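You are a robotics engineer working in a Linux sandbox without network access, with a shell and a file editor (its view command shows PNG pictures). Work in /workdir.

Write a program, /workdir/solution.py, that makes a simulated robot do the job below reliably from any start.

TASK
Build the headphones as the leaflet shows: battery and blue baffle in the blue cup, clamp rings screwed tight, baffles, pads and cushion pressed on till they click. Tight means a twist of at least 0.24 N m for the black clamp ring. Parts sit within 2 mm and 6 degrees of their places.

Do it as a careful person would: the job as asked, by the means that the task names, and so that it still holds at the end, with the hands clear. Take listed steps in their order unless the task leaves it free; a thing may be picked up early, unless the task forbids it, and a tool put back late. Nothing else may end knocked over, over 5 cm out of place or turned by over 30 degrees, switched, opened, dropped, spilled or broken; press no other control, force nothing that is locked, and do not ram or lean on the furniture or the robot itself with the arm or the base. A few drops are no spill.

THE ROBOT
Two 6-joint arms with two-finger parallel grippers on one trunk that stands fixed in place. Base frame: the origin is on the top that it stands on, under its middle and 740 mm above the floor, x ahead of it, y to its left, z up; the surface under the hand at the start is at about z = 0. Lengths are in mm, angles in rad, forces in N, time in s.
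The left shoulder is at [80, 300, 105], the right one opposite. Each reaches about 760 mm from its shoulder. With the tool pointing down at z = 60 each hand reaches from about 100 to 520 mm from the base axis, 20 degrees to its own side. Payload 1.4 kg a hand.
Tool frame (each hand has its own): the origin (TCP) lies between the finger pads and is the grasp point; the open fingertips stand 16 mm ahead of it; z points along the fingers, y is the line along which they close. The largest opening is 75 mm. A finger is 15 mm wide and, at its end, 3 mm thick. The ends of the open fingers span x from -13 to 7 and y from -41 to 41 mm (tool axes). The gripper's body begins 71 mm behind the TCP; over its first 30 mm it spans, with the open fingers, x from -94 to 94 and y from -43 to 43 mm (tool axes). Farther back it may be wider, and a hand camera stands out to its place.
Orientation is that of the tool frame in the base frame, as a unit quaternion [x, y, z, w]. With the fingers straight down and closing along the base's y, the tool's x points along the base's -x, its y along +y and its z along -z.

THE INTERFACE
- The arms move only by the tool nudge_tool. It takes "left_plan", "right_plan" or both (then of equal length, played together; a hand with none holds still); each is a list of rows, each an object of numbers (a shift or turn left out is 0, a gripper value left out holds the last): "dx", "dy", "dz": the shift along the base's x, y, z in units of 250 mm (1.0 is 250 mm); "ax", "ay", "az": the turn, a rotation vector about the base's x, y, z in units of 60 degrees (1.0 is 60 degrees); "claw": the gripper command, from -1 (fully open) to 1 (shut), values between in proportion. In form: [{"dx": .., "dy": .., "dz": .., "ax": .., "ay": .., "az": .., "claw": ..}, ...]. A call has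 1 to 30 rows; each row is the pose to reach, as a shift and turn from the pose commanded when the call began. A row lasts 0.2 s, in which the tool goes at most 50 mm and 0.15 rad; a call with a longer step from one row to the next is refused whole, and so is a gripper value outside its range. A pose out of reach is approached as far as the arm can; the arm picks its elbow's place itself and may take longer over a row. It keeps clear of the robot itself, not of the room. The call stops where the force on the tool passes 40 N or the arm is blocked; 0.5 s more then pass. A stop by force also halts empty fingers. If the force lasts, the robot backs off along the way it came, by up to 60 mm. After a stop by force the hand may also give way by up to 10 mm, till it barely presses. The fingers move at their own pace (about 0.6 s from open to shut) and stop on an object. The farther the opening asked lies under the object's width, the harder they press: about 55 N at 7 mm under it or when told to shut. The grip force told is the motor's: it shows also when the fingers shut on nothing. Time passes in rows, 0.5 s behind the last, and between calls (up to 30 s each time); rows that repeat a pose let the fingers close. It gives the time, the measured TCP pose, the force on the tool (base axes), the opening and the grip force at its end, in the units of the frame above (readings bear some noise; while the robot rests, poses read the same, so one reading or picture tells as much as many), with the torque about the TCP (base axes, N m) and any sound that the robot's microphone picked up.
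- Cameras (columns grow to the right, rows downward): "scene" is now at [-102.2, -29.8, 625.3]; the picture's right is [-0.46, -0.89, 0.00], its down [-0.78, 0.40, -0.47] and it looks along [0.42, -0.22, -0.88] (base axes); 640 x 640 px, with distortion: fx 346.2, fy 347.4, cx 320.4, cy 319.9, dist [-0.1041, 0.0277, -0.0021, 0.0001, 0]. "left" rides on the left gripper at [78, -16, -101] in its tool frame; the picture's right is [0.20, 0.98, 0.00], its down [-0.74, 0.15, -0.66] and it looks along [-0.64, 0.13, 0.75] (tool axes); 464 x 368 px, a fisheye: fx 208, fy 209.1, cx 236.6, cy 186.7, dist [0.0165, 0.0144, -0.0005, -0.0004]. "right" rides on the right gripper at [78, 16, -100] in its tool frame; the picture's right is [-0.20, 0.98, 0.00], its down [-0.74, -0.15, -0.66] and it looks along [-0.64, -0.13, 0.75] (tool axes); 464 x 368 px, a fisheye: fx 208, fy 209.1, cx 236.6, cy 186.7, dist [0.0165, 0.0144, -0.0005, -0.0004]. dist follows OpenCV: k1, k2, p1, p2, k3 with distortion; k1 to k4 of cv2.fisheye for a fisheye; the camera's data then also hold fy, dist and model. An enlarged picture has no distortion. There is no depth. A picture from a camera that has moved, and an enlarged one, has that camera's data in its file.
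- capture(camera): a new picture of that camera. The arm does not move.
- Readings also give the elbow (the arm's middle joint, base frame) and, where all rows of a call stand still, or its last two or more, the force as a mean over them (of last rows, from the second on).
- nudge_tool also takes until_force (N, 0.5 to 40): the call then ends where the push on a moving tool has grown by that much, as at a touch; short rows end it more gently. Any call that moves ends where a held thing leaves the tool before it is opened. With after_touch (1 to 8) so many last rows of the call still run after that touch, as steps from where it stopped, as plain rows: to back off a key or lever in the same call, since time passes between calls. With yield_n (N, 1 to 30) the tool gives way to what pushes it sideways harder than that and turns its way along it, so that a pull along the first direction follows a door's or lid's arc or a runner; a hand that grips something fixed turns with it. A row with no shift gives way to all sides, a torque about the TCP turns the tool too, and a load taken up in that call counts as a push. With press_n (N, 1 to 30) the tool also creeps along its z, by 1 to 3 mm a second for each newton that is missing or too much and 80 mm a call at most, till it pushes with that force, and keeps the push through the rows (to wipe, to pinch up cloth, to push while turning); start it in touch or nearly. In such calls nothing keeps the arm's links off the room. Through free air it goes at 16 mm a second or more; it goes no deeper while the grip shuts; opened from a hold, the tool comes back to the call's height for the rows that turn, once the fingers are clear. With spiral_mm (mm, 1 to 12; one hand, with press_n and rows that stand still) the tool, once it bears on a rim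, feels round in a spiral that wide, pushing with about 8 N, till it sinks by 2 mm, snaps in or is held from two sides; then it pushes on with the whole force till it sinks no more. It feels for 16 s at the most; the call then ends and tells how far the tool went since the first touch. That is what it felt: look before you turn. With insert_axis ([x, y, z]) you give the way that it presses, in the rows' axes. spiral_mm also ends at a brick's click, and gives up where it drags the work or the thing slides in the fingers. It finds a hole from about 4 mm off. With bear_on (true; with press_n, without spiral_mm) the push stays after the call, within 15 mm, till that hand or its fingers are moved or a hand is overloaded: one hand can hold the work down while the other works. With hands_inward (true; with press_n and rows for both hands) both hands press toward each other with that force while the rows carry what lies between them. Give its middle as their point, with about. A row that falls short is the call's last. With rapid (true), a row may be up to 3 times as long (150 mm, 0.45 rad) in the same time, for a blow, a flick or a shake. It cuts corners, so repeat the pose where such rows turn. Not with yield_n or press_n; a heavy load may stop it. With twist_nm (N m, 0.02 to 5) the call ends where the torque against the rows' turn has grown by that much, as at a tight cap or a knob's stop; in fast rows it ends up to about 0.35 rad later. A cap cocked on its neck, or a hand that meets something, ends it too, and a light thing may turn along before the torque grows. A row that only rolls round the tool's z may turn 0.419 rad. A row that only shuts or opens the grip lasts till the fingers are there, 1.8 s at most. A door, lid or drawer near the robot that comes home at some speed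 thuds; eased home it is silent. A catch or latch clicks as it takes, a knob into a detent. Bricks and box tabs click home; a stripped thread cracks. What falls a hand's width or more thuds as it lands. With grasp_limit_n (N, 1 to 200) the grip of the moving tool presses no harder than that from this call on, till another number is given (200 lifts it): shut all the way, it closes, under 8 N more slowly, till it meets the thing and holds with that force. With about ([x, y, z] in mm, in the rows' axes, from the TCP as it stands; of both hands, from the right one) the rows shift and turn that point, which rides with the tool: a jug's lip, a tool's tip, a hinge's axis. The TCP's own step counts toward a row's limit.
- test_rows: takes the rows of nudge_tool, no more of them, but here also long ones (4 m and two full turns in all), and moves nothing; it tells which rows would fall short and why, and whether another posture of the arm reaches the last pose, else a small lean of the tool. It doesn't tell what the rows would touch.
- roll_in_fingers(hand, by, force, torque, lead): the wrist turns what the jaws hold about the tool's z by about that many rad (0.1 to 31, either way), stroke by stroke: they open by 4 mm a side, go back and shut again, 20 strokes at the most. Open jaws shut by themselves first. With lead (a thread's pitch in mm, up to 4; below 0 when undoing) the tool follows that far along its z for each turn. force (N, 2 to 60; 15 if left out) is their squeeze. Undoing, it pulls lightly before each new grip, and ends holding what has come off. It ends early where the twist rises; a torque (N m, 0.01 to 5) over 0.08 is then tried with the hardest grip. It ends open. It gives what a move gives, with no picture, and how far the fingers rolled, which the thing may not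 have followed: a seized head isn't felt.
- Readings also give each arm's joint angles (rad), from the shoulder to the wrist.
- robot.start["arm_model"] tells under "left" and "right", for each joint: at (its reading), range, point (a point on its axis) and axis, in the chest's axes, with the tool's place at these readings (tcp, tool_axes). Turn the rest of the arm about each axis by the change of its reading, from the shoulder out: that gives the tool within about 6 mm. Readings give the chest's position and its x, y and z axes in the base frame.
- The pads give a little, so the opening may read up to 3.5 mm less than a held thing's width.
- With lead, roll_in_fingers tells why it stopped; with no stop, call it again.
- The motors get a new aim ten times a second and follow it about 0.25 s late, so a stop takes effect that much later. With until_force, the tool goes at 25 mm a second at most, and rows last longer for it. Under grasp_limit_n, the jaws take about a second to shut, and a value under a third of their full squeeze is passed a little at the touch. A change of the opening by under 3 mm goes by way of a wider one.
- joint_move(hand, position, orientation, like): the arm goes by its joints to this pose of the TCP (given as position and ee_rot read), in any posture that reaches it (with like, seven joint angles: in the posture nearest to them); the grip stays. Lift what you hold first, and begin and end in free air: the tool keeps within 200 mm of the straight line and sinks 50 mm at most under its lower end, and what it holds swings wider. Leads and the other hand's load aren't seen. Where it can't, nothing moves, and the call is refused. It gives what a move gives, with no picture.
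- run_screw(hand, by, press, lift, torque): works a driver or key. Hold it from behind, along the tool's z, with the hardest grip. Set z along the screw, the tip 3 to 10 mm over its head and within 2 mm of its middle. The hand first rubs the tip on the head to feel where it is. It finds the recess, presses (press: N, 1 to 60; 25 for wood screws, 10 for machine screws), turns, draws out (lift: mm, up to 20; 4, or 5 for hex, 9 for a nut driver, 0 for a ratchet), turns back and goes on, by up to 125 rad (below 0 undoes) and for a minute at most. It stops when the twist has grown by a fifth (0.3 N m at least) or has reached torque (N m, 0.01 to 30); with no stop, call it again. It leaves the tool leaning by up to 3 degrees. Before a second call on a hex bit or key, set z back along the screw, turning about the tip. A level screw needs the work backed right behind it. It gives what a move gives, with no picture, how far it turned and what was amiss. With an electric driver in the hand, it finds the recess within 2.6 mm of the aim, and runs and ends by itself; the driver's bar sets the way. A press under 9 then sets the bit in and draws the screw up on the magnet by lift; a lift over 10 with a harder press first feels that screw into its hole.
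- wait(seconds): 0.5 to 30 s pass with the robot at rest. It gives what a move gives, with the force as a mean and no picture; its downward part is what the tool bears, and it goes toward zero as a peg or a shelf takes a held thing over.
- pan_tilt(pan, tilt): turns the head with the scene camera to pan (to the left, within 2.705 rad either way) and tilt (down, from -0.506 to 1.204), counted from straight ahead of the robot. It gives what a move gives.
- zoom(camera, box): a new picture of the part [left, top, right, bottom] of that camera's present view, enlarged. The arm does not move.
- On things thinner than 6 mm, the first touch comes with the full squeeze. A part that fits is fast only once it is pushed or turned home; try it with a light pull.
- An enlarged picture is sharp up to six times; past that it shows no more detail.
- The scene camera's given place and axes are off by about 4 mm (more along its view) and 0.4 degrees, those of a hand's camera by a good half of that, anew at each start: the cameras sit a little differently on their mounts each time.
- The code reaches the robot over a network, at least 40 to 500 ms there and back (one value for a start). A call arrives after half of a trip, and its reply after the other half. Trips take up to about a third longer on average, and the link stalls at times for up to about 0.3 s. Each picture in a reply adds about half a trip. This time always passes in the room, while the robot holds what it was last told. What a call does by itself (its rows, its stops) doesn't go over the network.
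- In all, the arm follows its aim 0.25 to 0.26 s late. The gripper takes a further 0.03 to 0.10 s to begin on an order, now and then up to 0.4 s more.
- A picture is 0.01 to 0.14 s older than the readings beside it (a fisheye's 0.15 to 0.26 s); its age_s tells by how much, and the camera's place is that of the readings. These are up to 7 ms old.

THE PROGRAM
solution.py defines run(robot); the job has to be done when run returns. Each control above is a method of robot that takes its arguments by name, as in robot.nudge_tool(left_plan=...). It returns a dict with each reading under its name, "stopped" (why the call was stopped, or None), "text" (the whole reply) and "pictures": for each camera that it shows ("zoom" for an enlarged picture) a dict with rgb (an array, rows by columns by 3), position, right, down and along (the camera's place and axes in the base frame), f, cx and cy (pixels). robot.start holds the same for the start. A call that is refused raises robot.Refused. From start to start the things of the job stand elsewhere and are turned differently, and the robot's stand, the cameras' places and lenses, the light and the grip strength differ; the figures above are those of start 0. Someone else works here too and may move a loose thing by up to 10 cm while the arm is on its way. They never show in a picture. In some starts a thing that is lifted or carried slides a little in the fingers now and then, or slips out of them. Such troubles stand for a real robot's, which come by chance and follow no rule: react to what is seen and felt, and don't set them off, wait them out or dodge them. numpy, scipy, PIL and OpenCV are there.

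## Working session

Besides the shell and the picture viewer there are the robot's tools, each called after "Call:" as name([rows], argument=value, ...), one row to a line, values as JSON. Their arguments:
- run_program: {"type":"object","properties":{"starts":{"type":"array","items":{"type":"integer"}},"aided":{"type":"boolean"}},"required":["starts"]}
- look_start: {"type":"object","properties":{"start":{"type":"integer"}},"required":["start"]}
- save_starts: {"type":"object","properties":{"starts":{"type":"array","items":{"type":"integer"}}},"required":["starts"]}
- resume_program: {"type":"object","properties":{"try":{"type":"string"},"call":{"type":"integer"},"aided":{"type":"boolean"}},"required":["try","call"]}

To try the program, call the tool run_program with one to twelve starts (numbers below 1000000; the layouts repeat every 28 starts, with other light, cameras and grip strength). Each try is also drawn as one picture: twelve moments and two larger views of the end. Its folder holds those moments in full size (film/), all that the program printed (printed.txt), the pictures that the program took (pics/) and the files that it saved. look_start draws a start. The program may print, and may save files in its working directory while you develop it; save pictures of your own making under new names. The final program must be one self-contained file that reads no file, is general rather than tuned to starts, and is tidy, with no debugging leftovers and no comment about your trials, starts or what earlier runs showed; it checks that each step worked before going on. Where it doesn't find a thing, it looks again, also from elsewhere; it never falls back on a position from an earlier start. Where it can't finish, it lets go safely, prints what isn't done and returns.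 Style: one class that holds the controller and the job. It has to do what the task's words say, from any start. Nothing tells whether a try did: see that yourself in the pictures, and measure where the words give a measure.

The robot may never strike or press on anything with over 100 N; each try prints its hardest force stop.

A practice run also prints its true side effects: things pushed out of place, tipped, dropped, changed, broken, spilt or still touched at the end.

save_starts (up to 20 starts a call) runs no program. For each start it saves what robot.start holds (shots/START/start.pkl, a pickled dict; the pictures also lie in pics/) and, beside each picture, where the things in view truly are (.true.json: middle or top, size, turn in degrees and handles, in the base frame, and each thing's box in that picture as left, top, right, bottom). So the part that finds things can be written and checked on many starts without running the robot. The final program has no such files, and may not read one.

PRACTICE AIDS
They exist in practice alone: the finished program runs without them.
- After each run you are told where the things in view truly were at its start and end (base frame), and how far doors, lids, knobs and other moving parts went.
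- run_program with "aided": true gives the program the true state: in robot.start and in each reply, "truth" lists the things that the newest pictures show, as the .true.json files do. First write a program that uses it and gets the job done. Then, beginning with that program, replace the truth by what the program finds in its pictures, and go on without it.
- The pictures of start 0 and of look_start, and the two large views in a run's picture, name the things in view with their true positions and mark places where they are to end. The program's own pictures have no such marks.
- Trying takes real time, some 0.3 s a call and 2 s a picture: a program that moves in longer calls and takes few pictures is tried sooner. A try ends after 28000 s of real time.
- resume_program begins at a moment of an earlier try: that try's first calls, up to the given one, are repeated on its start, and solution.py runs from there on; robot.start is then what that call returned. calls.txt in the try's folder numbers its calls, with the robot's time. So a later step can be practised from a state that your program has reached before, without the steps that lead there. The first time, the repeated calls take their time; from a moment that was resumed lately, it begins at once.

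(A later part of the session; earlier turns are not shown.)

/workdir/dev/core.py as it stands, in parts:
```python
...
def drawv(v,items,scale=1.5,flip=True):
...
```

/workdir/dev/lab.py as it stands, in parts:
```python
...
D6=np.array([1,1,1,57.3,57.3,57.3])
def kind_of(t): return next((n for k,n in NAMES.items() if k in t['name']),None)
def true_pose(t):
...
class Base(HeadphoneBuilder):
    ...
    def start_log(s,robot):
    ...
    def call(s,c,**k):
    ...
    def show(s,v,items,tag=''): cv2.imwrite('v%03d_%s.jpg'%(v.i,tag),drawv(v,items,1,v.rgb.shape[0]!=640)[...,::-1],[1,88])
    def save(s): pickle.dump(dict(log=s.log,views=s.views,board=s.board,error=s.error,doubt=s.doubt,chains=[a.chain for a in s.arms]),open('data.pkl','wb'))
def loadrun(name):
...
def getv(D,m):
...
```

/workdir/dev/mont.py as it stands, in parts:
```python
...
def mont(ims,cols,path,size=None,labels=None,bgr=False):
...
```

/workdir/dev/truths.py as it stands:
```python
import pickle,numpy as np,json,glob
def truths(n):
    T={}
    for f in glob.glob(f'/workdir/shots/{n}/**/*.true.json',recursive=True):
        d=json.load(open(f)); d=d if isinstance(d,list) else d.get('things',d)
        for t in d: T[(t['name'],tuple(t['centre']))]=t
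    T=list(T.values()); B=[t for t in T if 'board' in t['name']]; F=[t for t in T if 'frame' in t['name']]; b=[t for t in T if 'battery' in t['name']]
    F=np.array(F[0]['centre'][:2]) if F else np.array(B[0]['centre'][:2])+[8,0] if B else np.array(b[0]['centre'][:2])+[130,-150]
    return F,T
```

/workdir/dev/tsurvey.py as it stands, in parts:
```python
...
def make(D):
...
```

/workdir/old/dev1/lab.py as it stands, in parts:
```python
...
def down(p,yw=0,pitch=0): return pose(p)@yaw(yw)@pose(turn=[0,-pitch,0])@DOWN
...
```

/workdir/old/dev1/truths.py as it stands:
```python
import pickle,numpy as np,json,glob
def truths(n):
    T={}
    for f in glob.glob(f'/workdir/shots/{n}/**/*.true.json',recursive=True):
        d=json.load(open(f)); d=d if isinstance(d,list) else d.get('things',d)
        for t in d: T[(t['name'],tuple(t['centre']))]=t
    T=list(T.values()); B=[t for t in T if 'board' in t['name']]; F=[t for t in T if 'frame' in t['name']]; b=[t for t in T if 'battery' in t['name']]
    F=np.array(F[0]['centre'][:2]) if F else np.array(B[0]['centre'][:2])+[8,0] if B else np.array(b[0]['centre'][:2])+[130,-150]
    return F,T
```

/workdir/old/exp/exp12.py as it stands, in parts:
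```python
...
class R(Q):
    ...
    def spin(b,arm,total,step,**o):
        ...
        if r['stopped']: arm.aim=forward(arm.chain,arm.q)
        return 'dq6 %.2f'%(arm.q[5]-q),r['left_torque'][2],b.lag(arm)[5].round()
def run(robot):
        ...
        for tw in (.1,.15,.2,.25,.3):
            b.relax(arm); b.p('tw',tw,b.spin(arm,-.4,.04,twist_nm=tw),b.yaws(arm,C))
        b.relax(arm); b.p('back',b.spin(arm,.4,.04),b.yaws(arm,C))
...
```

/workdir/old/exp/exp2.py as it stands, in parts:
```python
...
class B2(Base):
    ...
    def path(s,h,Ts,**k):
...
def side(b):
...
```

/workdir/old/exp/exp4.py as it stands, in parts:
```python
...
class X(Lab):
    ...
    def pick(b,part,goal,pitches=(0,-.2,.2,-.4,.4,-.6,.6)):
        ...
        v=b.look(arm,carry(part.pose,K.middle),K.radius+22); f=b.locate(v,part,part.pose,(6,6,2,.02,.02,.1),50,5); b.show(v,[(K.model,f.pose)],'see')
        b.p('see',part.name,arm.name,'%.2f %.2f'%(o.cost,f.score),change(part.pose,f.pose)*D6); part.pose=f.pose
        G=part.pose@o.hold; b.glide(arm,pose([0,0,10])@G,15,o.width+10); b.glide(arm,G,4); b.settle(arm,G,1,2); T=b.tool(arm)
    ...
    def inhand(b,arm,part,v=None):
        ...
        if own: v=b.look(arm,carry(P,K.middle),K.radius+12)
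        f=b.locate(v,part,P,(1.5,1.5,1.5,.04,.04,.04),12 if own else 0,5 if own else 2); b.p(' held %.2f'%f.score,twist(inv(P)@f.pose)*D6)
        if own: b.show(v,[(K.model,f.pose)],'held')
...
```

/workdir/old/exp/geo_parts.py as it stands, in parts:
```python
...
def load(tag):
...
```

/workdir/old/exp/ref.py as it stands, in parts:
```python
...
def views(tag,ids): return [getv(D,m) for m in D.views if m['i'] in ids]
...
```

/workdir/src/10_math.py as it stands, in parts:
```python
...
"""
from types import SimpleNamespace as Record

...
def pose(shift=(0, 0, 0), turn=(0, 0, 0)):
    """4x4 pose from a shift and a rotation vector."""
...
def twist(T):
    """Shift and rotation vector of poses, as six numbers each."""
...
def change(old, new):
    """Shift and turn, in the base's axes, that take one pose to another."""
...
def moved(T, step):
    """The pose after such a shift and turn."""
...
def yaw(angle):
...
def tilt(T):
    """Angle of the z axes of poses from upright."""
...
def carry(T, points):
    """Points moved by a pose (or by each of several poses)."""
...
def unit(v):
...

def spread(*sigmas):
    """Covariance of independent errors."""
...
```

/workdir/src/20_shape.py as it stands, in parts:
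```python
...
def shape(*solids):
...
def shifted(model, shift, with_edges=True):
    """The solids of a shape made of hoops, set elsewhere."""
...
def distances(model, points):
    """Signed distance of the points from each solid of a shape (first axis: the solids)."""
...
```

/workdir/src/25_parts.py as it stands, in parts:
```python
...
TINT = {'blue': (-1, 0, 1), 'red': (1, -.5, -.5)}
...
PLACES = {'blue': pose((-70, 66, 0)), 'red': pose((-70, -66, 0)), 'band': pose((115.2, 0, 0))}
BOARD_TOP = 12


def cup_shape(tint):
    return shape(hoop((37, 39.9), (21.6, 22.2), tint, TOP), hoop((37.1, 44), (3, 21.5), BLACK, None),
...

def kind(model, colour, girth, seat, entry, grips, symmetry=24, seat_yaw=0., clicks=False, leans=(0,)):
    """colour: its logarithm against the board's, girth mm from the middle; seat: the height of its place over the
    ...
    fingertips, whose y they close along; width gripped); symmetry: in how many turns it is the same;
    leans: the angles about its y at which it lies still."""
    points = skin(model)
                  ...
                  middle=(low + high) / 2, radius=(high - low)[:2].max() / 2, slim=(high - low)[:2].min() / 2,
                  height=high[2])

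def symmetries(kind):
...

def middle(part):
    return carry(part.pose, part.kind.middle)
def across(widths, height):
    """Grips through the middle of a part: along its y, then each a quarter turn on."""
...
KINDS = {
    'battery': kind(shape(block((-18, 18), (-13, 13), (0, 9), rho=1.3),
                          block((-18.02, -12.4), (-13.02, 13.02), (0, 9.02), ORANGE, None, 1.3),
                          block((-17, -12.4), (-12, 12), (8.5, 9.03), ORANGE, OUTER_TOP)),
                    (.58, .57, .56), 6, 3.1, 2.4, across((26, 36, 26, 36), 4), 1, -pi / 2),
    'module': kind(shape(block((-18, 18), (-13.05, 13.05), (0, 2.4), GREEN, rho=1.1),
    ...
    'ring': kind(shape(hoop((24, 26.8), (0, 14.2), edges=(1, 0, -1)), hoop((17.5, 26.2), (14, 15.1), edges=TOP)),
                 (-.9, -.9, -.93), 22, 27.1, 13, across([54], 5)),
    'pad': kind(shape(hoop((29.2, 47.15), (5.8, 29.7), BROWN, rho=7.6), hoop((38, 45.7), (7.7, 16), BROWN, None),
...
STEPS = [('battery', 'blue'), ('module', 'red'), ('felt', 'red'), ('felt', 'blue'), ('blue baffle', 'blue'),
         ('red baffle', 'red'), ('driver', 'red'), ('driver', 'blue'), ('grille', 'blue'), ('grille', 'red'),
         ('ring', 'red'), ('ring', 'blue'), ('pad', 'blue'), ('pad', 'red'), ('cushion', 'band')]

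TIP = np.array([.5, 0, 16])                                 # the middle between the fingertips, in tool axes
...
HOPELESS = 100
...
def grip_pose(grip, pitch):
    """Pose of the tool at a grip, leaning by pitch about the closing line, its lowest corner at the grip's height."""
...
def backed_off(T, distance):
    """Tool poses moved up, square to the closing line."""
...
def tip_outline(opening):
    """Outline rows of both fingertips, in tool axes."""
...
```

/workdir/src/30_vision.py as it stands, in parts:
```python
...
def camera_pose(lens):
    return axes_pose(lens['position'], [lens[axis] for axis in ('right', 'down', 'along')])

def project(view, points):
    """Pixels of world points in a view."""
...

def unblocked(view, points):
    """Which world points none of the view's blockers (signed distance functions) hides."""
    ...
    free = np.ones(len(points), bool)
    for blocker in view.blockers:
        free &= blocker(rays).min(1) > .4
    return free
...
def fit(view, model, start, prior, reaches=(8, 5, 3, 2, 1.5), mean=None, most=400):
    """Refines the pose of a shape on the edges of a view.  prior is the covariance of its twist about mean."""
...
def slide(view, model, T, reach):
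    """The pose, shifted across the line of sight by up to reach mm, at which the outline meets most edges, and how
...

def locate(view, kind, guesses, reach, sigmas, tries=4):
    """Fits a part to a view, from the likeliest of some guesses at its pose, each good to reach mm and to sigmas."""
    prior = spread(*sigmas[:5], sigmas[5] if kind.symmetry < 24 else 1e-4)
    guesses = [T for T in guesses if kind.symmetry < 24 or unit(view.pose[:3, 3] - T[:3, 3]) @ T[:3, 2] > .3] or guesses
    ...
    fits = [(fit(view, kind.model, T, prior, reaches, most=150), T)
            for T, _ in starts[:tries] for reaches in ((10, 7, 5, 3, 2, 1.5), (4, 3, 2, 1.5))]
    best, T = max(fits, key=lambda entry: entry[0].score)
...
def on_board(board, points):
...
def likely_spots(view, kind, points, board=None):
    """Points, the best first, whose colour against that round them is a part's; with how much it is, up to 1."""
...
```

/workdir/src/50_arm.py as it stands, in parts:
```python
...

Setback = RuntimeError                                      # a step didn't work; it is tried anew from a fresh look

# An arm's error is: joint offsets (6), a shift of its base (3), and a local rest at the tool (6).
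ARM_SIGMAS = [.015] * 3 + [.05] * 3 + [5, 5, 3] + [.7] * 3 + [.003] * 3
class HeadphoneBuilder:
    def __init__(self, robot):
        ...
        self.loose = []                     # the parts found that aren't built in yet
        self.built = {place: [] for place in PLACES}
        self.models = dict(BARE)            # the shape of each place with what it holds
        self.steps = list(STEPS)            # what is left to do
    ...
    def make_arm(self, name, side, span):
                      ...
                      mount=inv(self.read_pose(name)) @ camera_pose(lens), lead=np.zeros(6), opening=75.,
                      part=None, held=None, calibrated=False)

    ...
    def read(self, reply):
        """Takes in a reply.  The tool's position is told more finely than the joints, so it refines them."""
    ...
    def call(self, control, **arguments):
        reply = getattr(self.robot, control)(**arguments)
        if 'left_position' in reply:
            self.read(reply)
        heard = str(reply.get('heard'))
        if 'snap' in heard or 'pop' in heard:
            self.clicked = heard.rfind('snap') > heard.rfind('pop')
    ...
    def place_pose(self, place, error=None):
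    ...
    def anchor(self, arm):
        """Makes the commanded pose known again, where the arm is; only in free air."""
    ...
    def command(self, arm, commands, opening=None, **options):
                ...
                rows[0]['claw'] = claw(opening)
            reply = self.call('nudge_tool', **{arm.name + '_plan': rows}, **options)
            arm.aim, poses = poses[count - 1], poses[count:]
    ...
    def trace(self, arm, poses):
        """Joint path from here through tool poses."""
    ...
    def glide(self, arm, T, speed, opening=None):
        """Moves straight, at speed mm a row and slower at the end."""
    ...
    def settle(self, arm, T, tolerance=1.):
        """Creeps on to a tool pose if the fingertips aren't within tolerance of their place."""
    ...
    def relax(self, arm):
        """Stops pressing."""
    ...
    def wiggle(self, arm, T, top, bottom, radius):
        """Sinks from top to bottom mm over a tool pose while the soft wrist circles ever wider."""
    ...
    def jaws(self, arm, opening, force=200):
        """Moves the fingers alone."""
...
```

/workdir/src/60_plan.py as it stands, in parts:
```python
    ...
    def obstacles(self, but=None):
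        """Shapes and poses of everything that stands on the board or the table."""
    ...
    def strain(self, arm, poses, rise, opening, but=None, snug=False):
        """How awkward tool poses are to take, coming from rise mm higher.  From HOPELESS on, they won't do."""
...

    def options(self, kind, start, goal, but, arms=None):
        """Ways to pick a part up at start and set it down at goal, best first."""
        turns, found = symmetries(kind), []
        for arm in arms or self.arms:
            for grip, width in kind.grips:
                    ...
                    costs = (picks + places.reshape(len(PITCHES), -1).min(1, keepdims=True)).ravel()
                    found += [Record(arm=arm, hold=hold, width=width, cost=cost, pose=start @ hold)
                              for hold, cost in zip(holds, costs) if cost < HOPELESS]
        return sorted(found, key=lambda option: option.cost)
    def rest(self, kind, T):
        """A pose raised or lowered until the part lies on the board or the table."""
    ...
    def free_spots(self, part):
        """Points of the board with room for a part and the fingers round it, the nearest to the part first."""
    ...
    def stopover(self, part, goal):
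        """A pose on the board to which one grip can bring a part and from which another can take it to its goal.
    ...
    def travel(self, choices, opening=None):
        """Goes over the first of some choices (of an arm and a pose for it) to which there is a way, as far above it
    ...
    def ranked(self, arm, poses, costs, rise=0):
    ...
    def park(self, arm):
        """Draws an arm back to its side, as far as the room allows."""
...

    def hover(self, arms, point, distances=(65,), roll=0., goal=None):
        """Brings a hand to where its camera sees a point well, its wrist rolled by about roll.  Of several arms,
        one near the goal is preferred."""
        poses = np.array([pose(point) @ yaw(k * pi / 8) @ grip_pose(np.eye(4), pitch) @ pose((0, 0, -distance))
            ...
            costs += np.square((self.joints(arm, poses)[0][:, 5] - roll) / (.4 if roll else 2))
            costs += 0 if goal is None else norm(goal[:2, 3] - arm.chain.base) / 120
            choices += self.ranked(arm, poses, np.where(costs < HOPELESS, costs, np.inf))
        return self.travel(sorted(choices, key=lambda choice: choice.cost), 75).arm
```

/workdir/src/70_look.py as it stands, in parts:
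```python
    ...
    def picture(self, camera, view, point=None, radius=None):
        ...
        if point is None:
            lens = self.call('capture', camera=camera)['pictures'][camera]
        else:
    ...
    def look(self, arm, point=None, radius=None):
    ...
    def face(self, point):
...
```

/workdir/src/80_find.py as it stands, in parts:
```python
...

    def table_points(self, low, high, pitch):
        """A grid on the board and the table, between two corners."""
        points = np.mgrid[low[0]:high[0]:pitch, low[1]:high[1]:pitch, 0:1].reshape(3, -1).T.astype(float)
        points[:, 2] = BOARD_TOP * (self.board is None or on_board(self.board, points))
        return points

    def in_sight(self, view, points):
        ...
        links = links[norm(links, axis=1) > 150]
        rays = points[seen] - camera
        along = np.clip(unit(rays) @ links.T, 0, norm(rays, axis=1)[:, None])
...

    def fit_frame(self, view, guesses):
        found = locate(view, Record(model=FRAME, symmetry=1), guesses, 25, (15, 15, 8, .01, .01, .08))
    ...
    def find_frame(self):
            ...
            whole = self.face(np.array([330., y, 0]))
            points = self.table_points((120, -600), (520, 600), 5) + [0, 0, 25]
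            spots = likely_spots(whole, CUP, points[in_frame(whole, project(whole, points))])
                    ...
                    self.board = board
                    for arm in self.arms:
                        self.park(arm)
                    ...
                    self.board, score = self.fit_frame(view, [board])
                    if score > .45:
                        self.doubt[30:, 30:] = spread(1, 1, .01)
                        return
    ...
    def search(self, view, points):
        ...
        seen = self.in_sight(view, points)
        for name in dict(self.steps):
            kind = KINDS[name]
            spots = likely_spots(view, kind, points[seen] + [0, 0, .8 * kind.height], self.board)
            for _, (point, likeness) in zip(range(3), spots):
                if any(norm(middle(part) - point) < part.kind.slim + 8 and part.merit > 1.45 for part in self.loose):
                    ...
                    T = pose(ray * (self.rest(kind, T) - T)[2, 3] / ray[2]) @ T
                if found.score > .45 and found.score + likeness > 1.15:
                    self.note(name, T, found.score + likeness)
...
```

```bash
cd /workdir && cat > /tmp/o.py <<'E'
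import sys; sys.path.insert(0,'/workdir/dev')
from tsurvey import *
ims=[];lab=[]
for n,nm,xy in [(35,'cushion',(92,-395)),(50,'cushion',(10,-391)),(30,'cushion',(-26,-419))]:
    D=loadrun(f'024_start{n}'); b=make(D); b.board=b.fit_frame(getv(D,D.views[1]),[D.board])[0]; K=KINDS[nm]; c=carry(b.board,np.array([*xy,0.]))
    v=min((getv(D,m) for m in D.views if m['tag']=='tile'),key=lambda v:norm(project(v,c)-320)); t=[t for t in truths(n%28)[1] if 'cushion' in t['name']][0]
    P=b.table_points(c-70,c+70,4)+[0,0,.8*K.height]; sp=list(likely_spots(v,K,P,b.board)); p,l=sp[0] if sp else (c,0); print(p-c,t)
    G=b.guesses(K,p); S=sorted([slide(v,K.model,T,21) for T in G],key=lambda s:-s[1]); print(len(G),[(round(float(m),2),int(np.degrees(tilt(T)))) for T,m in S[:10]])
    f=locate(v,K,G,21,(5,5,5,.05,.05,.2)); T=b.board@inv(D.board)@true_pose(t); g=locate(v,K,[T],10,(5,5,5,.05,.05,.2))
    for X,l in ((S[0][0],'slide'),(f.pose,'%.2f'%f.score),(T,'truth %.2f'%slide(v,K.model,T,21)[1]),(g.pose,'%.2f'%g.score)):
        im=drawv(v,[(K.model,X)],1.5,False); u=(project(v,c)*1.5).astype(int); im=np.pad(im,((150,150),(150,150),(0,0)))
        ims.append(im[u[1]:u[1]+300,u[0]:u[0]+300]); lab.append(l)
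mont(ims,4,'/tmp/a.png',labels=lab)
E
python3 /tmp/o.py
```

```text
[ 3.55 -9.75 17.84] {'name': 'headband cushion', 'centre': [450.0, -430.0, 28.0], 'size': [96.0, 31.0, 31.0], 'yaw': 57.0, 'tilt': 0, 'foot_top_z': [12.0, 43.0]}
144 [(0.62, 6), (0.6, 90), (0.58, 0), (0.55, 45), (0.54, 45), (0.54, 92), (0.51, 19), (0.51, 41), (0.5, 11), (0.5, 87)]
[ 7.4   0.41 20.75] {'name': 'headband cushion', 'centre': [368.0, -326.0, 28.0], 'size': [96.0, 31.0, 31.0], 'yaw': -40.0, 'tilt': 0, 'foot_top_z': [12.0, 43.0]}
144 [(0.67, 72), (0.66, 79), (0.65, 84), (0.65, 90), (0.64, 0), (0.64, 19), (0.61, 31), (0.6, 41), (0.6, 6), (0.6, 11)]
[-2.09  8.98 16.06] {'name': 'headband cushion', 'centre': [332.0, -354.0, 20.0], 'size': [96.0, 31.0, 31.0], 'yaw': -128.0, 'tilt': 91, 'foot_top_z': [-11.0, 52.0]}
144 [(0.84, 90), (0.83, 99), (0.81, 95), (0.79, 100), (0.7, 19), (0.69, 107), (0.68, 90), (0.68, 41), (0.67, 31), (0.66, 84)]
```

View /tmp/a.png

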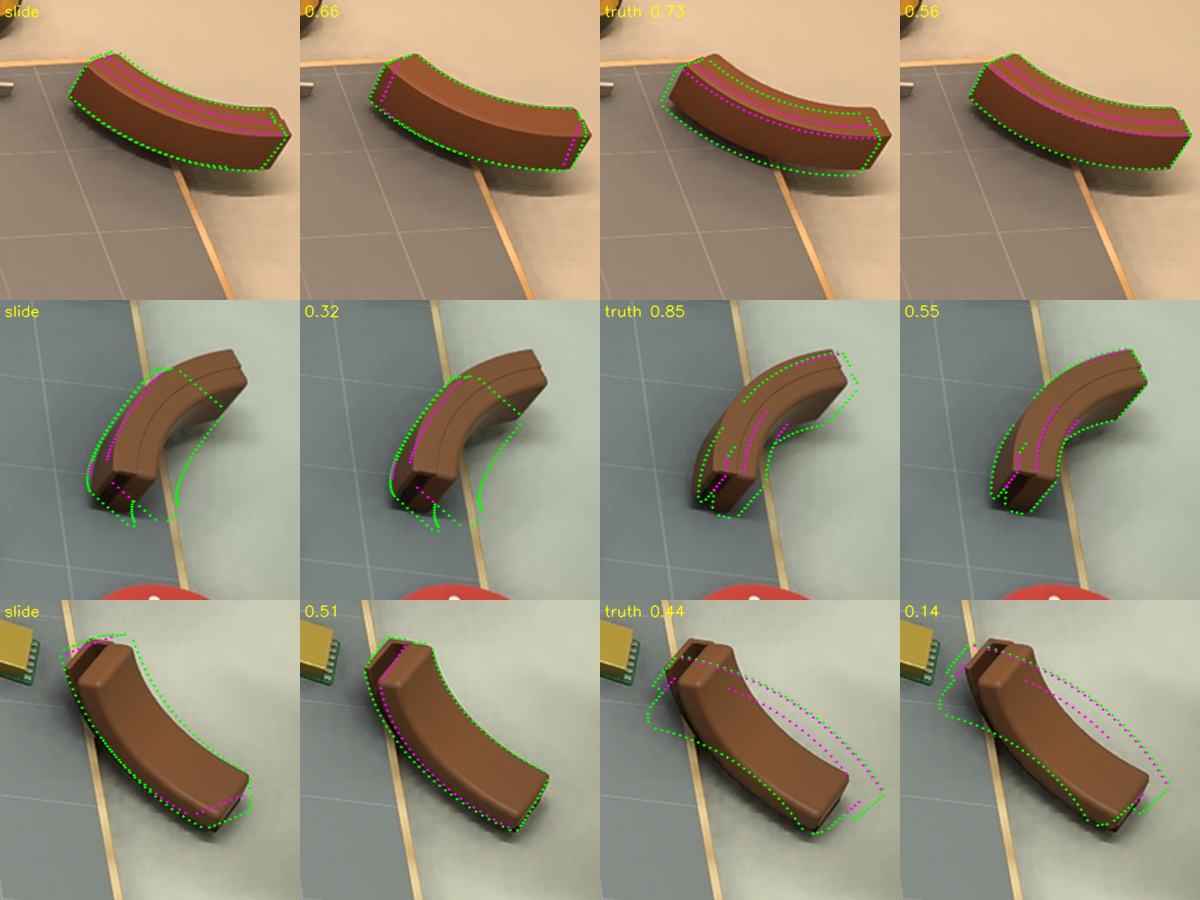

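```bash
cd /workdir && cat >> src/70_look.py <<'E'

    def find_fingers(self, arm):
        """Corrects the camera's place on the hand by where it sees the open fingertips."""
        T, rows = self.tool(arm), tip_outline(75)
        view = self.look(arm, carry(T, TIP / 2), 52)
        start = slide(view, lambda *_: rows, T, 8)[0]
        found = fit(view, lambda *_: rows, start, spread(3, 3, 3, .003, .003, .003), (5, 3, 2, 1.5), mean=T)
        if found.score > .6:
            arm.mount = inv(found.pose) @ view.pose
        return found.score > .6

    def forget(self, arm, share):
        """The local rest of an arm's error changes as the arm moves: lets go of a share of it."""
        local, keep = slice(arm.span.stop - 6, arm.span.stop), np.ones(33)
        keep[local] = 1 - share
        self.error, self.doubt = self.error * keep, self.doubt * np.outer(keep, keep)
        self.doubt[local, local] += spread(*ARM_SIGMAS[9:]) * (1 - (1 - share) ** 2)

    def fix(self, arm, view, place):
        """Corrects the errors of an arm and of the frame by where the arm's view shows a place."""
        T, model, tool = self.place_pose(place), self.models[place], self.tool(arm)
        slope = np.array([twist(inv(T) @ tool @ inv(self.tool(arm, error=error)) @ self.place_pose(place, error))
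                          for error in self.error + 1e-4 * np.eye(33)]).T / 1e-4
        prior = slope @ self.doubt @ slope.T
        starts = T, slide(view, model, T, 5 + 2 * np.sqrt(prior[0, 0] + prior[1, 1]))[0]
        found = max((fit(view, model, start, prior * 4, reaches, mean=T) for start in starts
                     for reaches in ((8, 5, 3, 2, 1.5), (3, 2, 1.5))), key=lambda found: found.score)
        if found.score < .45 or found.count < 30:
            return False
        found = fit(view, model, found.pose, prior, (2, 1.5), mean=T)
        gain = self.doubt @ slope.T @ inv(prior)
        self.error = self.error + gain @ twist(inv(T) @ found.pose)
        self.doubt = self.doubt - gain @ (prior - inv(inv(prior) + found.info)) @ gain.T
        view.pose = self.tool(arm) @ arm.mount
        return True

    def calibrate(self, arm):
        """Learns how an arm and its camera truly stand, from views of the cups in several postures."""
        near, far = sorted(TINT, key=lambda place: norm(self.place_pose(place)[:2, 3] - arm.chain.base))
        fingers, fixes = False, 0
        for place, roll in (near, .01), (far, .8), (near, -.9), (far, -.5), (near, .6):
            point = carry(self.place_pose(place), OVER)
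            self.hover([arm], point, (65, 110, 170), roll)
            fingers = fingers or self.find_fingers(arm)
            self.forget(arm, 1)
            fixes += fingers and self.fix(arm, self.look(arm, point, 60 if fixes else 85), place)
            if fixes == 3:
                arm.calibrated = True
                return
        raise Setback(f'the {arm.name} hand does not make out the cups')

    def see(self, arm, part):
        """Finds a loose part from close by.  Returns its pose as the arm sees it."""
        kind = part.kind
        view = self.look(arm, middle(part), kind.radius + 22)
        view.blockers += [blocker(model, T) for model, T in self.obstacles(part)[1:]
                          if norm(T[:3, 3] - middle(part)) < 120]
        guesses = [part.pose] + ([] if part.sure else self.guesses(kind, middle(part)))
        found = locate(view, kind, guesses, 14, (5, 5, 4, .06, .06, .15))
        if found.score < .45:
            self.drop(part)
            self.search(self.look(arm), self.table_points(middle(part) - 130, middle(part) + 130))
            raise Setback(f'the {part.name} is not where it was')
        seen = aligned(kind, found.pose, part.pose)
        lying = self.rest(kind, seen)
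        part.pose, part.sure, part.merit = lying if abs(lying - seen)[2, 3] < 3 else seen, True, 2
        return seen

    def feel(self, arm):
        if abs(arm.opening + 1 - arm.width) > 5:
            raise Setback(f'the {arm.part.name} is not in the fingers')

    def check_hold(self, arm, view):
        """Notices if the part in a hand sits otherwise than was thought."""
        self.feel(arm)
        kind, T = arm.part.kind, self.tool(arm) @ arm.held
        still = fit(view, kind.model, T, spread(.1, .1, .1, .002, .002, .002), (2, 1.5))
        found = locate(view, kind, [T], 6, (1.5, 1.5, 1.5, .05, .05, .05))
        if found.score > max(still.score + .1, .35):
            arm.held = inv(self.tool(arm)) @ found.pose

    def sight(self, arm, place, share):
        """Looks at a place and at the part held over it.  Returns the tool's pose at which that part is seated."""
        kind = arm.part.kind
        self.forget(arm, share)
        view = self.look(arm, carry(self.place_pose(place), OVER), 90 if place == 'band' else 60)
        view.blockers.append(blocker(self.models[place], self.place_pose(place)))
        self.check_hold(arm, view)
        view.blockers[-1] = blocker(kind.model, self.tool(arm) @ arm.held)
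        if not self.fix(arm, view, place) and share == 1:
            self.doubt[30:, 30:] += spread(2, 2, .02)
            raise Setback(f'the place of the {arm.part.name} is not to be made out')
        return aligned(kind, self.place_pose(place) @ kind.seat, self.tool(arm) @ arm.held) @ inv(arm.held)

    def examine(self, arm, part, place):
        """Finds how a part lies at its place.  Tells whether it is seated there."""
        kind = part.kind
        self.forget(arm, .7)
        view = self.look(arm, carry(self.place_pose(place), OVER), 90 if place == 'band' else 60)
        view.blockers.append(blocker(kind.model, part.pose))
        self.fix(arm, view, place)
        view.blockers[-1] = blocker(self.models[place], self.place_pose(place))
        seat = aligned(kind, self.place_pose(place) @ kind.seat, part.pose)
        found = locate(view, kind, [part.pose, seat, pose((0, 0, kind.entry)) @ seat], 6, (2, 2, 2, .05, .05, .05))
        part.pose, part.sure = found.pose, found.score > .4
        off = change(aligned(kind, seat, found.pose), found.pose)
        slack = 1.5 if kind.clicks and self.clicked else 1
        return part.sure and norm(off[:2]) < 2 * slack and off[2] < kind.proud + 1.3 * slack and norm(off[3:]) < .07
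E
python3 - <<'E'
s=open('/workdir/src/25_parts.py').read()
s=s.replace("def middle(part):","""def aligned(kind, T, other):
    \"\"\"Of the poses in which a part is the same as in T, that nearest to another pose.\"\"\"
    R, step = inv(T) @ other, 2 * pi / kind.symmetry
    angle = np.arctan2(R[1, 0] - R[0, 1], R[0, 0] + R[1, 1])
    return T @ yaw(angle if kind.symmetry == ROUND else round(angle / step) * step)


def middle(part):""")
s=s.replace("symmetry=24, seat_yaw=0., clicks=False, leans=(0,)):","symmetry=ROUND, seat_yaw=0., clicks=False, leans=(0,), proud=0.):")
s=s.replace("    leans: the angles about its y at which it lies still.","    leans: the angles about its y at which it lies still; proud: how far it has to be screwed down.")
s=s.replace("height=high[2])","height=high[2], proud=proud)").replace("across([54], 5)),","across([54], 5), proud=3.4),")
s=s.replace("BOARD_TOP = 12\n","BOARD_TOP = 12\nOVER = np.array([0, 0, 25.])                                # the point of a place that a camera is aimed at\nROUND = 24                                                  # the turns of a round part that are tried\n")
open('/workdir/src/25_parts.py','w').write(s)
s=open('/workdir/src/30_vision.py').read()
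s=s.replace("kind.symmetry < 24","kind.symmetry < ROUND").replace("def unblocked(","""def blocker(model, T):
    return lambda points: distances(model, carry(inv(T), points)).min(0) - .5


def unblocked(""")
s=s.replace("for blocker in view.blockers:\n        free &= blocker(rays).min(1) > .4","for gaps in view.blockers:\n        free &= gaps(rays).min(1) > .4")
s=s.replace("sigmas, tries=4):","sigmas):").replace("starts[:tries]","starts[:4 + len(starts) // 15]")
open('/workdir/src/30_vision.py','w').write(s)
s=open('/workdir/src/50_arm.py').read()
s=s.replace("part=None, held=None, calibrated=False)","part=None, held=None, width=None, calibrated=False)")
s=s.replace("""        reply = getattr(self.robot, control)(**arguments)
""","""        try:
            reply = getattr(self.robot, control)(**arguments)
        except self.robot.Refused as refusal:
            raise Setback(f'{control} was refused: {refusal}')
""")
s=s.replace("        self.built = {place: [] for place in PLACES}\n","")
open('/workdir/src/50_arm.py','w').write(s)
s=open('/workdir/src/60_plan.py').read()
s=s.replace("kind.symmetry < 24","kind.symmetry < ROUND")
s=s.replace("""                    found += [Record(arm=arm, hold=hold, width=width, cost=cost, pose=start @ hold)
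                              for hold, cost in zip(holds, costs) if cost < HOPELESS]""","""                    found += [Record(arm=arm, hold=hold, width=width, pick=pick, cost=cost, pose=start @ hold, rise=40)
                              for hold, pick, cost in zip(holds, picks.ravel(), costs) if cost < HOPELESS]""")
s=s.replace("def options(self, kind, start, goal, but, arms=None):","def options(self, kind, start, goal, but):").replace("for arm in arms or self.arms:","for arm in self.arms:")
s=s.replace("""roll=0., goal=None):
        \"\"\"Brings a hand to where its camera sees a point well, its wrist rolled by about roll.  Of several arms,
        one near the goal is preferred.\"\"\"""","""roll=0.):
        \"\"\"Brings one of some arms to where its camera sees a point well, its wrist rolled by about roll.\"\"\"""").replace("            costs += 0 if goal is None else norm(goal[:2, 3] - arm.chain.base) / 120\n","")
open('/workdir/src/60_plan.py','w').write(s)
s=open('/workdir/src/80_find.py').read()
s=s.replace("""    def table_points(self, low, high, pitch):
        \"\"\"A grid on the board and the table, between two corners.\"\"\"
        points = np.mgrid[low[0]:high[0]:pitch, low[1]:high[1]:pitch, 0:1].reshape(3, -1).T.astype(float)
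        points[:, 2] = BOARD_TOP * (self.board is None or on_board(self.board, points))
        return points
""","""    def table_points(self, low, high):
        \"\"\"A grid on the board and the table between two corners, but for the cups and the leaflet.\"\"\"
        points = grid(low, high)
        points[:, 2] = BOARD_TOP * on_board(self.board, points)
        x, y, _ = abs(carry(inv(self.place_pose('blue')), points) + [0, 66, 0]).T
        ahead = carry(inv(self.board), points)[:, 0]
        return points[(np.hypot(x, y - 66) > 45) & ((ahead < 160) | (y > 230))]
""")
s=s.replace("points = self.table_points((120, -600), (520, 600), 5) + [0, 0, 25]","points = grid((120, -600), (520, 600)) + OVER + [0, 0, BOARD_TOP]")
a=s.index("        rays = points[seen] - camera"); b=s.index("    def fit_frame")
s=s[:a]+"""        rays, lengths = unit(points - camera), norm(points - camera, axis=1)
        for link in links:
            along = np.clip(rays @ link, 0, lengths)
            seen &= link @ link + along * (along - 2 * rays @ link) > 40 ** 2
        seen[seen] = unblocked(view, points[seen])
        return seen

"""+s[b:]
s=s.replace("found.score > .45 and found.score + likeness","found.score > .3 and found.score + likeness").replace("if score > .45:\n                        self.doubt","if score > .6:\n                        self.doubt")
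s+='''
    def survey(self, wanted):
        """Looks for the parts: from the head, then with the hands where the head can't see and, if one of the
        wanted kind is still missing, everywhere."""
        for arm in self.arms:
            self.park(arm)
        points = self.table_points((-70, self.board[1, 3] - 500), (660, self.board[1, 3] + 500))
        whole, unseen = self.face(self.board[:3, 3]), np.ones(len(points), bool)
        for x, y in product((-220, 80), (-300, 0, 300)):
            unseen &= ~self.search(self.picture('scene', whole, carry(self.board, np.array([x, y, 0])), 230), points)
        for todo, names in (unseen, list(KINDS)), (np.ones(len(points), bool), [wanted]):
            todo &= (points[:, 0] > -20) & (points[:, 0] < 620) & (abs(points[:, 1] - self.board[1, 3]) < 450)
            while todo.sum() > 150 and any(self.missing(name) > 0 for name in names):
                few = points[todo][::todo.sum() // 300 + 1]
                point = few[np.exp(-(norm(few[:, None] - few, axis=-1) / 90) ** 2).sum(1).argmax()]
                gap = norm(points - point, axis=1)
                todo &= gap > 50
                with suppress(NoWay):
                    arm = self.hover(self.arms, point, (110, 150))
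                    todo[gap < 220] &= ~self.search(self.look(arm), points[gap < 220]) | (gap[gap < 220] > 170)
'''
open('/workdir/src/80_find.py','w').write(s)
s=open('/workdir/src/10_math.py').read()
s=s.replace("from types import","from contextlib import suppress\nfrom itertools import product\nfrom types import")
s=s.replace("def spread(","def grid(low, high):\n    \"\"\"Level points, 4 mm apart, between two corners.\"\"\"\n    return np.mgrid[low[0]:high[0]:4., low[1]:high[1]:4., 0:1].reshape(3, -1).T\n\n\ndef spread(")
open('/workdir/src/10_math.py','w').write(s)
s=open('/workdir/src/50_arm.py').read()
s=s.replace("from a fresh look\n","from a fresh look\nNoWay = LookupError                                         # an arm can't get to a pose\n")
s=s.replace("NoWay = LookupError                                         # an arm can't get to a pose","NoWay = RecursionError                                      # the setback that an arm can't get to a pose") if 0 else s
s=s.replace("NoWay = LookupError                                         # an arm can't get to a pose\n","")
open('/workdir/src/50_arm.py','w').write(s)
s=open('/workdir/src/80_find.py').read()
s=s.replace("""                with suppress(NoWay):
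                    arm = self.hover(self.arms, point, (110, 150))
                    todo[gap""","""                try:
                    arm = self.hover(self.arms, point, (110, 150))
                except Setback:
                    self.recover()
                else:
                    todo[gap""")
open('/workdir/src/80_find.py','w').write(s)
s=open('/workdir/src/10_math.py').read()
s=s.replace("from contextlib import suppress\n","")
open('/workdir/src/10_math.py','w').write(s)
E
cat > src/90_job.py <<'E'

    # ------------------------------------------------------------ handling

    def choose(self, name, place):
        """The part for a place: one that already lies there, else the one on that side."""
        if self.missing(name) > 0:
            self.survey(name)
        parts, T = [part for part in self.loose if part.name == name], self.place_pose(place)
        if not parts:
            raise Setback(f'no {name} is to be seen')
        return max(parts, key=lambda part: (norm(middle(part) - T[:3, 3]) < 70, middle(part)[1] * PLACES[place][1, 3]))

    def approach(self, part, goal):
        """Brings a hand over a part.  Returns the grip to take, the part's pose as seen, and the pose at which it
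        has to be set down on its way (None if that grip takes it to its goal)."""
        for _ in range(4):
            options, stop = self.options(part.kind, part.pose, goal, part), None
            if not options and not part.sure:
                self.see(self.hover(self.arms, middle(part), (65, 100)), part)
                continue
            if not options:
                stop = self.stopover(part, goal)
                options = self.options(part.kind, part.pose, pose((0, 0, 1.5)) @ stop, part)
            option = self.travel(options, 75)
            seen = self.see(option.arm, part)
            T = part.pose @ option.hold
            if norm(change(option.pose, T) * LEVER) < 30:
                if self.strain(option.arm, T[None], 35, option.width + 10, part)[0] < option.pick + 1.5:
                    return option, seen, stop
        raise Setback(f'no sure grip on the {part.name}')

    def pick(self, part, option, seen):
        """Takes up a part from just over it, after one more look."""
        arm, kind = option.arm, part.kind
        T = seen @ option.hold
        above = carry(seen, kind.skin)[:, 2].max() - carry(T, TIP)[2] + 8
        self.glide(arm, backed_off(T, above), 12, option.width + 10)
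        seen = self.see(arm, part)
        if norm(change(T, seen @ option.hold) * LEVER) > 12:
            raise Setback(f'the {part.name} has moved')
        self.glide(arm, seen @ option.hold, 4)
        self.settle(arm, seen @ option.hold)
        self.jaws(arm, 0)
        arm.part, arm.held, arm.width, part.sure = part, inv(self.tool(arm)) @ seen, option.width, False
        self.feel(arm)
        self.glide(arm, pose((0, 0, 22)) @ self.tool(arm), 7)
        self.feel(arm)
        T = self.tool(arm) @ arm.held
        view = self.look(arm, carry(T, kind.middle), kind.radius + 12)
        found = locate(view, kind, [T], 5, (1.5, 1.5, 1.5, .04, .04, .04))
        if found.score > .35:
            arm.held = inv(self.tool(arm)) @ found.pose

    def bring(self, arm, goal, rise):
        """Carries the part in a hand to rise mm over a pose."""
        poses = goal @ symmetries(arm.part.kind) @ inv(arm.held)
        self.travel(self.ranked(arm, poses, self.strain(arm, poses, rise, arm.width + 3, arm.part, True), rise))
        self.feel(arm)

    def let_go(self, arm):
        """Opens the fingers a little, draws them off the part and opens them fully."""
        part, arm.part = arm.part, None
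        part.pose = self.tool(arm) @ arm.held
        self.relax(arm)
        self.jaws(arm, arm.width + 5)
        self.glide(arm, backed_off(self.tool(arm), 38), 8)
        self.jaws(arm, 75)
        return part

    def set_down(self, arm, goal):
        kind = arm.part.kind
        self.bring(arm, goal, 15)
        self.check_hold(arm, self.look(arm, carry(self.tool(arm) @ arm.held, kind.middle), kind.radius + 12))
        self.glide(arm, aligned(kind, goal, self.tool(arm) @ arm.held) @ inv(arm.held), 3)
        self.let_go(arm)

    def put_aside(self, arm):
        """Sets the part in a hand down on a free spot of the board."""
        part = arm.part
        part.pose = self.tool(arm) @ arm.held
        lean = min(part.kind.leans, key=lambda lean: abs(lean - tilt(part.pose)))
        goals = np.array([self.rest(part.kind, pose(spot) @ yaw(k * pi / 3) @ pose(turn=(0, lean, 0))
                                    @ pose(-part.kind.middle)) for spot in self.free_spots(part)[:60] for k in range(6)])
        costs = self.strain(arm, pose((0, 0, 1.5)) @ goals @ inv(arm.held), 20, arm.width + 10, part)
        self.set_down(arm, goals[(costs + np.arange(len(goals)) / 200).argmin()])

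    def press(self, arm, T):
        """Presses down at a tool pose, ever harder, till something clicks."""
        for force in 8, 14, 20, 26:
            if not self.clicked:
                self.follow(arm, self.trace(arm, [T] * 3), push=force)

    def insert(self, arm, place):
        """Seats the part in a hand, and lifts it off and tries again while it is seen to stay proud."""
        kind = arm.part.kind
        self.bring(arm, self.place_pose(place) @ kind.seat, kind.entry + 12)
        T = self.sight(arm, place, 1)
        for _ in range(3):
            self.clicked = False
            self.glide(arm, pose((0, 0, kind.entry + 3)) @ T, 4)
            T = self.sight(arm, place, .5)
            if place == 'band':             # the cushion's thick side, which hangs lower, is led by the band
                for shift in (-2, 0, 29), (-2, 0, 22), (1.5, 0, 21):
                    self.glide(arm, pose(shift) @ T, 2)
                self.wiggle(arm, T, 21, 12, 2)
                self.glide(arm, pose((0, 0, -2)) @ T, 2)
            else:
                self.wiggle(arm, T, kind.entry + 1, kind.proud - 2.5, 3.5)
            self.doubt[30:, 30:] += spread(.7, .7, .004)
            if kind.clicks:
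                self.press(arm, self.tool(arm))
                if self.clicked:
                    return
            T = self.sight(arm, place, .5)
            if not kind.clicks and change(T, self.tool(arm))[2] < kind.proud + 1.2:
                return
            self.glide(arm, pose((0, 0, kind.entry + 6)) @ T, 4)
            T = self.sight(arm, place, .5)
        self.put_aside(arm)
        raise Setback('a part does not go into its place')

    def assemble(self, name, place):
        """Brings a part to its place, by way of a stopover if no one grip can, and checks that it sits there."""
        kind = KINDS[name]
        for _ in range(5):
            arm = next((arm for arm in self.arms if arm.part), None)
            if arm is None:
                part = self.choose(name, place)
                option, seen, stop = self.approach(part, self.place_pose(place) @ kind.seat)
                arm = option.arm
                self.pick(part, option, seen)
                if stop is not None:
                    self.set_down(arm, stop)
                    continue
            self.insert(arm, place)
            part = self.let_go(arm)
            if not self.examine(arm, part, place):
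                raise Setback(f'the {name} does not sit in its place')
            self.drop(part)
            if place != 'band' and kind.seat[2, 3] > 20:
                seated = shifted(kind.model, kind.seat[:3, 3], kind.clicks)
                self.models[place] = shape(*self.models[place].solids, *seated)
            return
        raise Setback(f'the {name} does not get to its place')

    # ------------------------------------------------------------ screwing

    def ring_poses(self, arm, place):
        """Upright tool poses round the ring of a cup, 0.1 rad apart, in the order in which they screw it down."""
        ring = self.place_pose(place) @ KINDS['ring'].seat
        outward = np.arctan2(*(ring[:2, 3] - arm.chain.base)[::-1])
        grip = grip_pose(pose((0, 0, 7)), 0)
        return np.array([pose(ring[:3, 3]) @ yaw(outward - angle) @ grip for angle in np.arange(-13, 14) * .1])

    def grip_ring(self, arm, place):
        """Brings the open fingers to the beginning of a stroke and shuts them on the ring."""
        self.forget(arm, .7)
        self.fix(arm, self.look(arm, carry(self.place_pose(place), OVER), 60), place)
        poses = self.ring_poses(arm, place)
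        self.glide(arm, poses[0], 5, 64)
        self.settle(arm, poses[0])
        self.jaws(arm, 0, 25)
        if abs(arm.opening - 53) > 4:
            raise Setback('the clamp ring is not between the fingers')
        self.follow(arm, self.trace(arm, poses[[0, 0]]), push=10)
        return poses

    def screw(self, place):
        """Runs the ring of a cup down, bearing on it so that its baffle stays clicked in, and tightens it."""
        arm = min(self.arms, key=lambda arm: norm(self.place_pose(place)[:2, 3] - arm.chain.base))
        self.travel([Record(arm=arm, pose=self.ring_poses(arm, place)[0], rise=25)], 64)
        self.clicked, stiff = True, False
        for _ in range(9):
            poses = self.grip_ring(arm, place)
            if stiff:                       # the proof: a slow short turn has to meet the full twist
                path = self.trace(arm, [moved(poses[0], change(poses[0], poses[1]) * .4 * k) for k in range(1, 21)])
                tight = self.follow(arm, path, push=10, twist_nm=PROOF_TWIST)
            else:
                tight = self.follow(arm, self.trace(arm, poses[1:]), push=10, twist_nm=RUN_TWIST)
            done, stiff = stiff and tight, tight
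            self.doubt[30:, 30:] += spread(.7, .7, .008)
            self.press(arm, self.tool(arm))
            self.relax(arm)
            self.jaws(arm, 64)
            if done and self.clicked:
                break
            here = norm(change(poses, self.tool(arm))[:, 3:], axis=1).argmin()
            self.follow(arm, self.trace(arm, pose((0, 0, 3)) @ poses[here::-1]))
        else:
            raise Setback('a clamp ring does not get tight')
        self.glide(arm, pose((0, 0, 35)) @ self.tool(arm), 8)
        self.anchor(arm)

    # ------------------------------------------------------------ the job

    def recover(self):
        """After a setback: lets go of what isn't properly held, and draws low hands up."""
        for arm in self.arms:
            if arm.part and abs(arm.opening + 1 - arm.width) > 5:
                part, arm.part = arm.part, None
                part.pose = self.rest(part.kind, self.tool(arm) @ arm.held)
            if not arm.part and arm.opening < 70:
                self.jaws(arm, arm.opening + 8)
            if carry(self.tool(arm), TIP)[2] < 70:
                self.call('nudge_tool', **{arm.name + '_plan': [{'dz': k * .032} for k in range(1, 6)]})
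                arm.adrift = True
            if arm.adrift:
                self.anchor(arm)

    def attempt(self, action, *arguments):
        """Does a step, anew after each setback."""
        self.shunned = []
        for tries_left in range(7, -1, -1):
            try:
                if tries_left < 7:
                    self.recover()
                return action(*arguments)
            except Setback:
                if not tries_left:
                    raise

    def prepare(self):
        if self.board is None:
            for arm in self.arms:
                self.anchor(arm)
            self.find_frame()
        for arm in self.arms:
            if not arm.calibrated:
                self.calibrate(arm)
        self.survey(self.steps[0][0])

    def withdraw(self):
        for arm in self.arms:
            if arm.part:
                self.put_aside(arm)
        for arm in self.arms:
            self.park(arm)

    def do_steps(self):
        while self.steps:
            name, place = self.steps[0]
            if name == 'screw':
                self.attempt(self.screw, place)
            else:
                self.attempt(self.assemble, name, place)
            self.steps.pop(0)

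    def build(self):
        try:
            self.attempt(self.prepare)
            self.do_steps()
            print('The headphones are built.')
        except Setback as setback:
            print(f'Gave up, as {setback}.  Not done:', ', '.join(f'{name} ({place})' for name, place in self.steps))
        try:
            self.recover()
            if self.board is not None:
                self.attempt(self.withdraw)
        except Setback as setback:
            print(f'The hands are not drawn back, as {setback}.')


def run(robot):
    HeadphoneBuilder(robot).build()
E
python3 - <<'E'
s=open('/workdir/src/25_parts.py').read()
s=s.replace("""         ('ring', 'red'), ('ring', 'blue'), ('pad', 'blue'), ('pad', 'red'), ('cushion', 'band')]
""","""         ('ring', 'red'), ('screw', 'red'), ('ring', 'blue'), ('screw', 'blue'), ('pad', 'blue'), ('pad', 'red'),
         ('cushion', 'band')]
RUN_TWIST, PROOF_TWIST = .4, .35                            # N m; both well over the 0.24 that is tight
""")
open('/workdir/src/25_parts.py','w').write(s)
s=open('/workdir/src/80_find.py').read()
s=s.replace("""        for name in dict(self.steps):
            kind = KINDS[name]
            spots""","""        for name, kind in KINDS.items():
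            spots""").replace("for _, (point, likeness) in zip(range(3), spots):","for _, (point, likeness) in zip(range(3 * (name in dict(self.steps))), spots):")
open('/workdir/src/80_find.py','w').write(s)
E
cat >> dev/lab.py <<'E'

STATE=('error','doubt','arms','board','loose','models','steps','clicked','shunned')
class Lab(Base):
    """the real program with logging, pictures and checkpoints"""
    stop_at=None
    @classmethod
    def make(cls,robot):
        if robot.start['time_s']<1: return cls(robot)
        b=cls.__new__(cls); b.start_log(robot); b.robot=robot
        fs=glob.glob('/workdir/runs/*_start%d/ck/*.pkl'%b.n); f=min(fs,key=lambda f:(round(abs(float(os.path.basename(f)[:-4])-robot.start['time_s']),1),-os.path.getmtime(f)))
        st=pickle.load(open(f,'rb')); robot.start.setdefault('pictures',{})['scene']=st.pop('scene'); b.__dict__.update(st); b.read(robot.start); b.p('resumed',f,b.steps[:1]); b.resumed=True
        for p in b.loose: p.kind=KINDS[p.name]
        return b
    def ck(s):
        os.makedirs('ck',exist_ok=True); st={k:getattr(s,k) for k in STATE}; st['scene']={'position':s.robot.start['pictures']['scene']['position']}
        pickle.dump(st,open('ck/%.1f.pkl'%s.readings['time_s'],'wb'))
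    def attempt(s,action,*a):
        if action.__name__=='prepare' and getattr(s,'resumed',0): return
        if s.stop_at is not None and len(STEPS)-len(s.steps)>=s.stop_at and a: raise Setback('stop_at')
        if a: s.call('wait',seconds=.5); s.ck()
        s.p('STEP',action.__name__,*a,'cpu %.0f'%time.process_time()); s.tag=str(a[0] if a else '')
        def act(*a):
            try: return action(*a)
            except Setback as e: s.p('SETBACK',e,[f.name for f in traceback.extract_tb(e.__traceback__)][2:-1]); raise
        return super().attempt(act,*a)
    def near(s,name,p,r=60): return [(t['centre'],t['tilt']) for t in s.truth or [] if kind_of(t)==name and norm(np.array(t['centre'][:2])-p[:2])<r]
    def fit_frame(s,v,g): r=super().fit_frame(v,g); s.p('frame',r[0][:2,3],'%.2f %.2f'%(np.degrees(np.arctan2(r[0][1,0],r[0][0,0])),r[1])); return r
    def survey(s,w):
        n=len(s.views); super().survey(w); s.p('survey',len(s.views)-n,'views; missing',{k:s.missing(k) for k in KINDS if s.missing(k)},[(p.name,round(float(p.merit),2)) for p in s.loose if p.merit<1.4])
    def find_fingers(s,arm): m=arm.mount; r=super().find_fingers(arm); s.p('fingers',arm.name,r,change(m,arm.mount)[:3],'%.2f'%LAST[0].score); return r
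    def fix(s,arm,v,place):
        T=inv(s.place_pose(place))@s.tool(arm); r=super().fix(arm,v,place); d=change(T,inv(s.place_pose(place))@s.tool(arm))*D6
        s.p(' fix',place,r,'%.2f'%LAST[0].score,d[:3].round(1),'%.1f'%norm(d[3:]),'F',(s.error[30:]*[1,1,57.3]).round(1))
        if not arm.part: s.show(v,[(s.models[place],s.place_pose(place))],'fix')
        return r
    def see(s,arm,part):
        P=part.pose; n=len(s.views); s.first=None
        try: r=super().see(arm,part); s.p(' see',part.name,arm.name,'%.2f'%LAST[0].score,(change(P,r)*D6).round(1),'tilt %.0f'%np.degrees(tilt(r)),'dz %.1f'%(r-s.rest(part.kind,r))[2,3]); s.show(s.last_view,[(part.kind.model,r)],'see'); return r
        except Setback: s.p(' see FAILED',part.name,middle(part),s.near(part.name,middle(part),150)); raise
    def approach(s,part,goal):
        o,seen,stop=r=super().approach(part,goal); s.p(' option',o.arm.name,'cost %.1f pick %.1f pitch %.2f'%(o.cost,o.pick,tilt(o.hold@pose(turn=(pi,0,0)))),'at',middle(part).round(),'stop',None if stop is None else stop[:3,3].round()); return r
    def pick(s,part,o,seen):
        super().pick(part,o,seen); a=o.arm; s.p(' held %.2f'%LAST[0].score,(change(inv(o.hold),a.held)*D6).round(1),a.opening); s.show(s.last_view,[(part.kind.model,s.tool(a)@a.held)],'held')
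    def check_hold(s,arm,v):
        H=arm.held; super().check_hold(arm,v)
        if arm.held is not H: s.p(' SLID %.2f'%LAST[0].score,(change(H,arm.held)*D6).round(1))
    def sight(s,arm,place,share):
        try: T=super().sight(arm,place,share); s.p(' off',(change(T@arm.held,s.tool(arm)@arm.held)*D6).round(1)); return T
        finally: v=s.last_view; v.blockers=v.blockers[:1]; s.show(v,[(s.models[place],s.place_pose(place)),(arm.part.kind.model,s.tool(arm)@arm.held)],'sight')
    def examine(s,arm,part,place):
        r=super().examine(arm,part,place); K=part.kind; S=aligned(K,s.place_pose(place)@K.seat,part.pose)
        s.p('EXAMINE',part.name,r,'%.2f'%LAST[0].score,(change(S,part.pose)*D6).round(1),s.near(part.name,S[:3,3])); s.show(s.last_view,[(K.model,part.pose)],'exam'); return r
    def grip_ring(s,arm,place):
        r=super().grip_ring(arm,place); s.p(' ring',arm.name,arm.opening,[(t['name'][:6],t['centre'],t['yaw']) for t in s.truth or [] if ('clamp' in t['name'] or 'baffle' in t['name']) and norm(np.array(t['centre'][:2])-s.place_pose(place)[:2,3])<30]); return r
    def follow(s,arm,path,*a,**k):
        q=arm.q; r=super().follow(arm,path,*a,**k)
        if 'twist_nm' in k: s.p(' stroke',k['twist_nm'],r,'dq6 %.2f'%(arm.q[5]-q[5]),s.readings[arm.name+'_torque'],s.readings[arm.name+'_force'])
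        return r
import core
LAST=[None]; _fit=core.fit
def _logged(*a,**k): LAST[0]=_fit(*a,**k); return LAST[0]
core.fit=_logged
def lab_run(robot,stop_at=None,cls=Lab):
    b=cls.make(robot); b.stop_at=stop_at
    try: b.build()
    except Exception: b.p(traceback.format_exc()[-1200:])
    finally:
        b.p('END cpu %.0f'%time.process_time(),b.steps[:1]); b.save(); robot.pan_tilt(pan=2.5,tilt=-.5)
E
cat > solution.py <<'E'
import os,sys; os.environ['OMP_NUM_THREADS']=os.environ['OPENBLAS_NUM_THREADS']='1'; sys.path.insert(0,'/workdir/dev')
from lab import lab_run
def run(robot): lab_run(robot,3)
E
cd dev && python3 -c "import lab"
```

```text
(no output)
```

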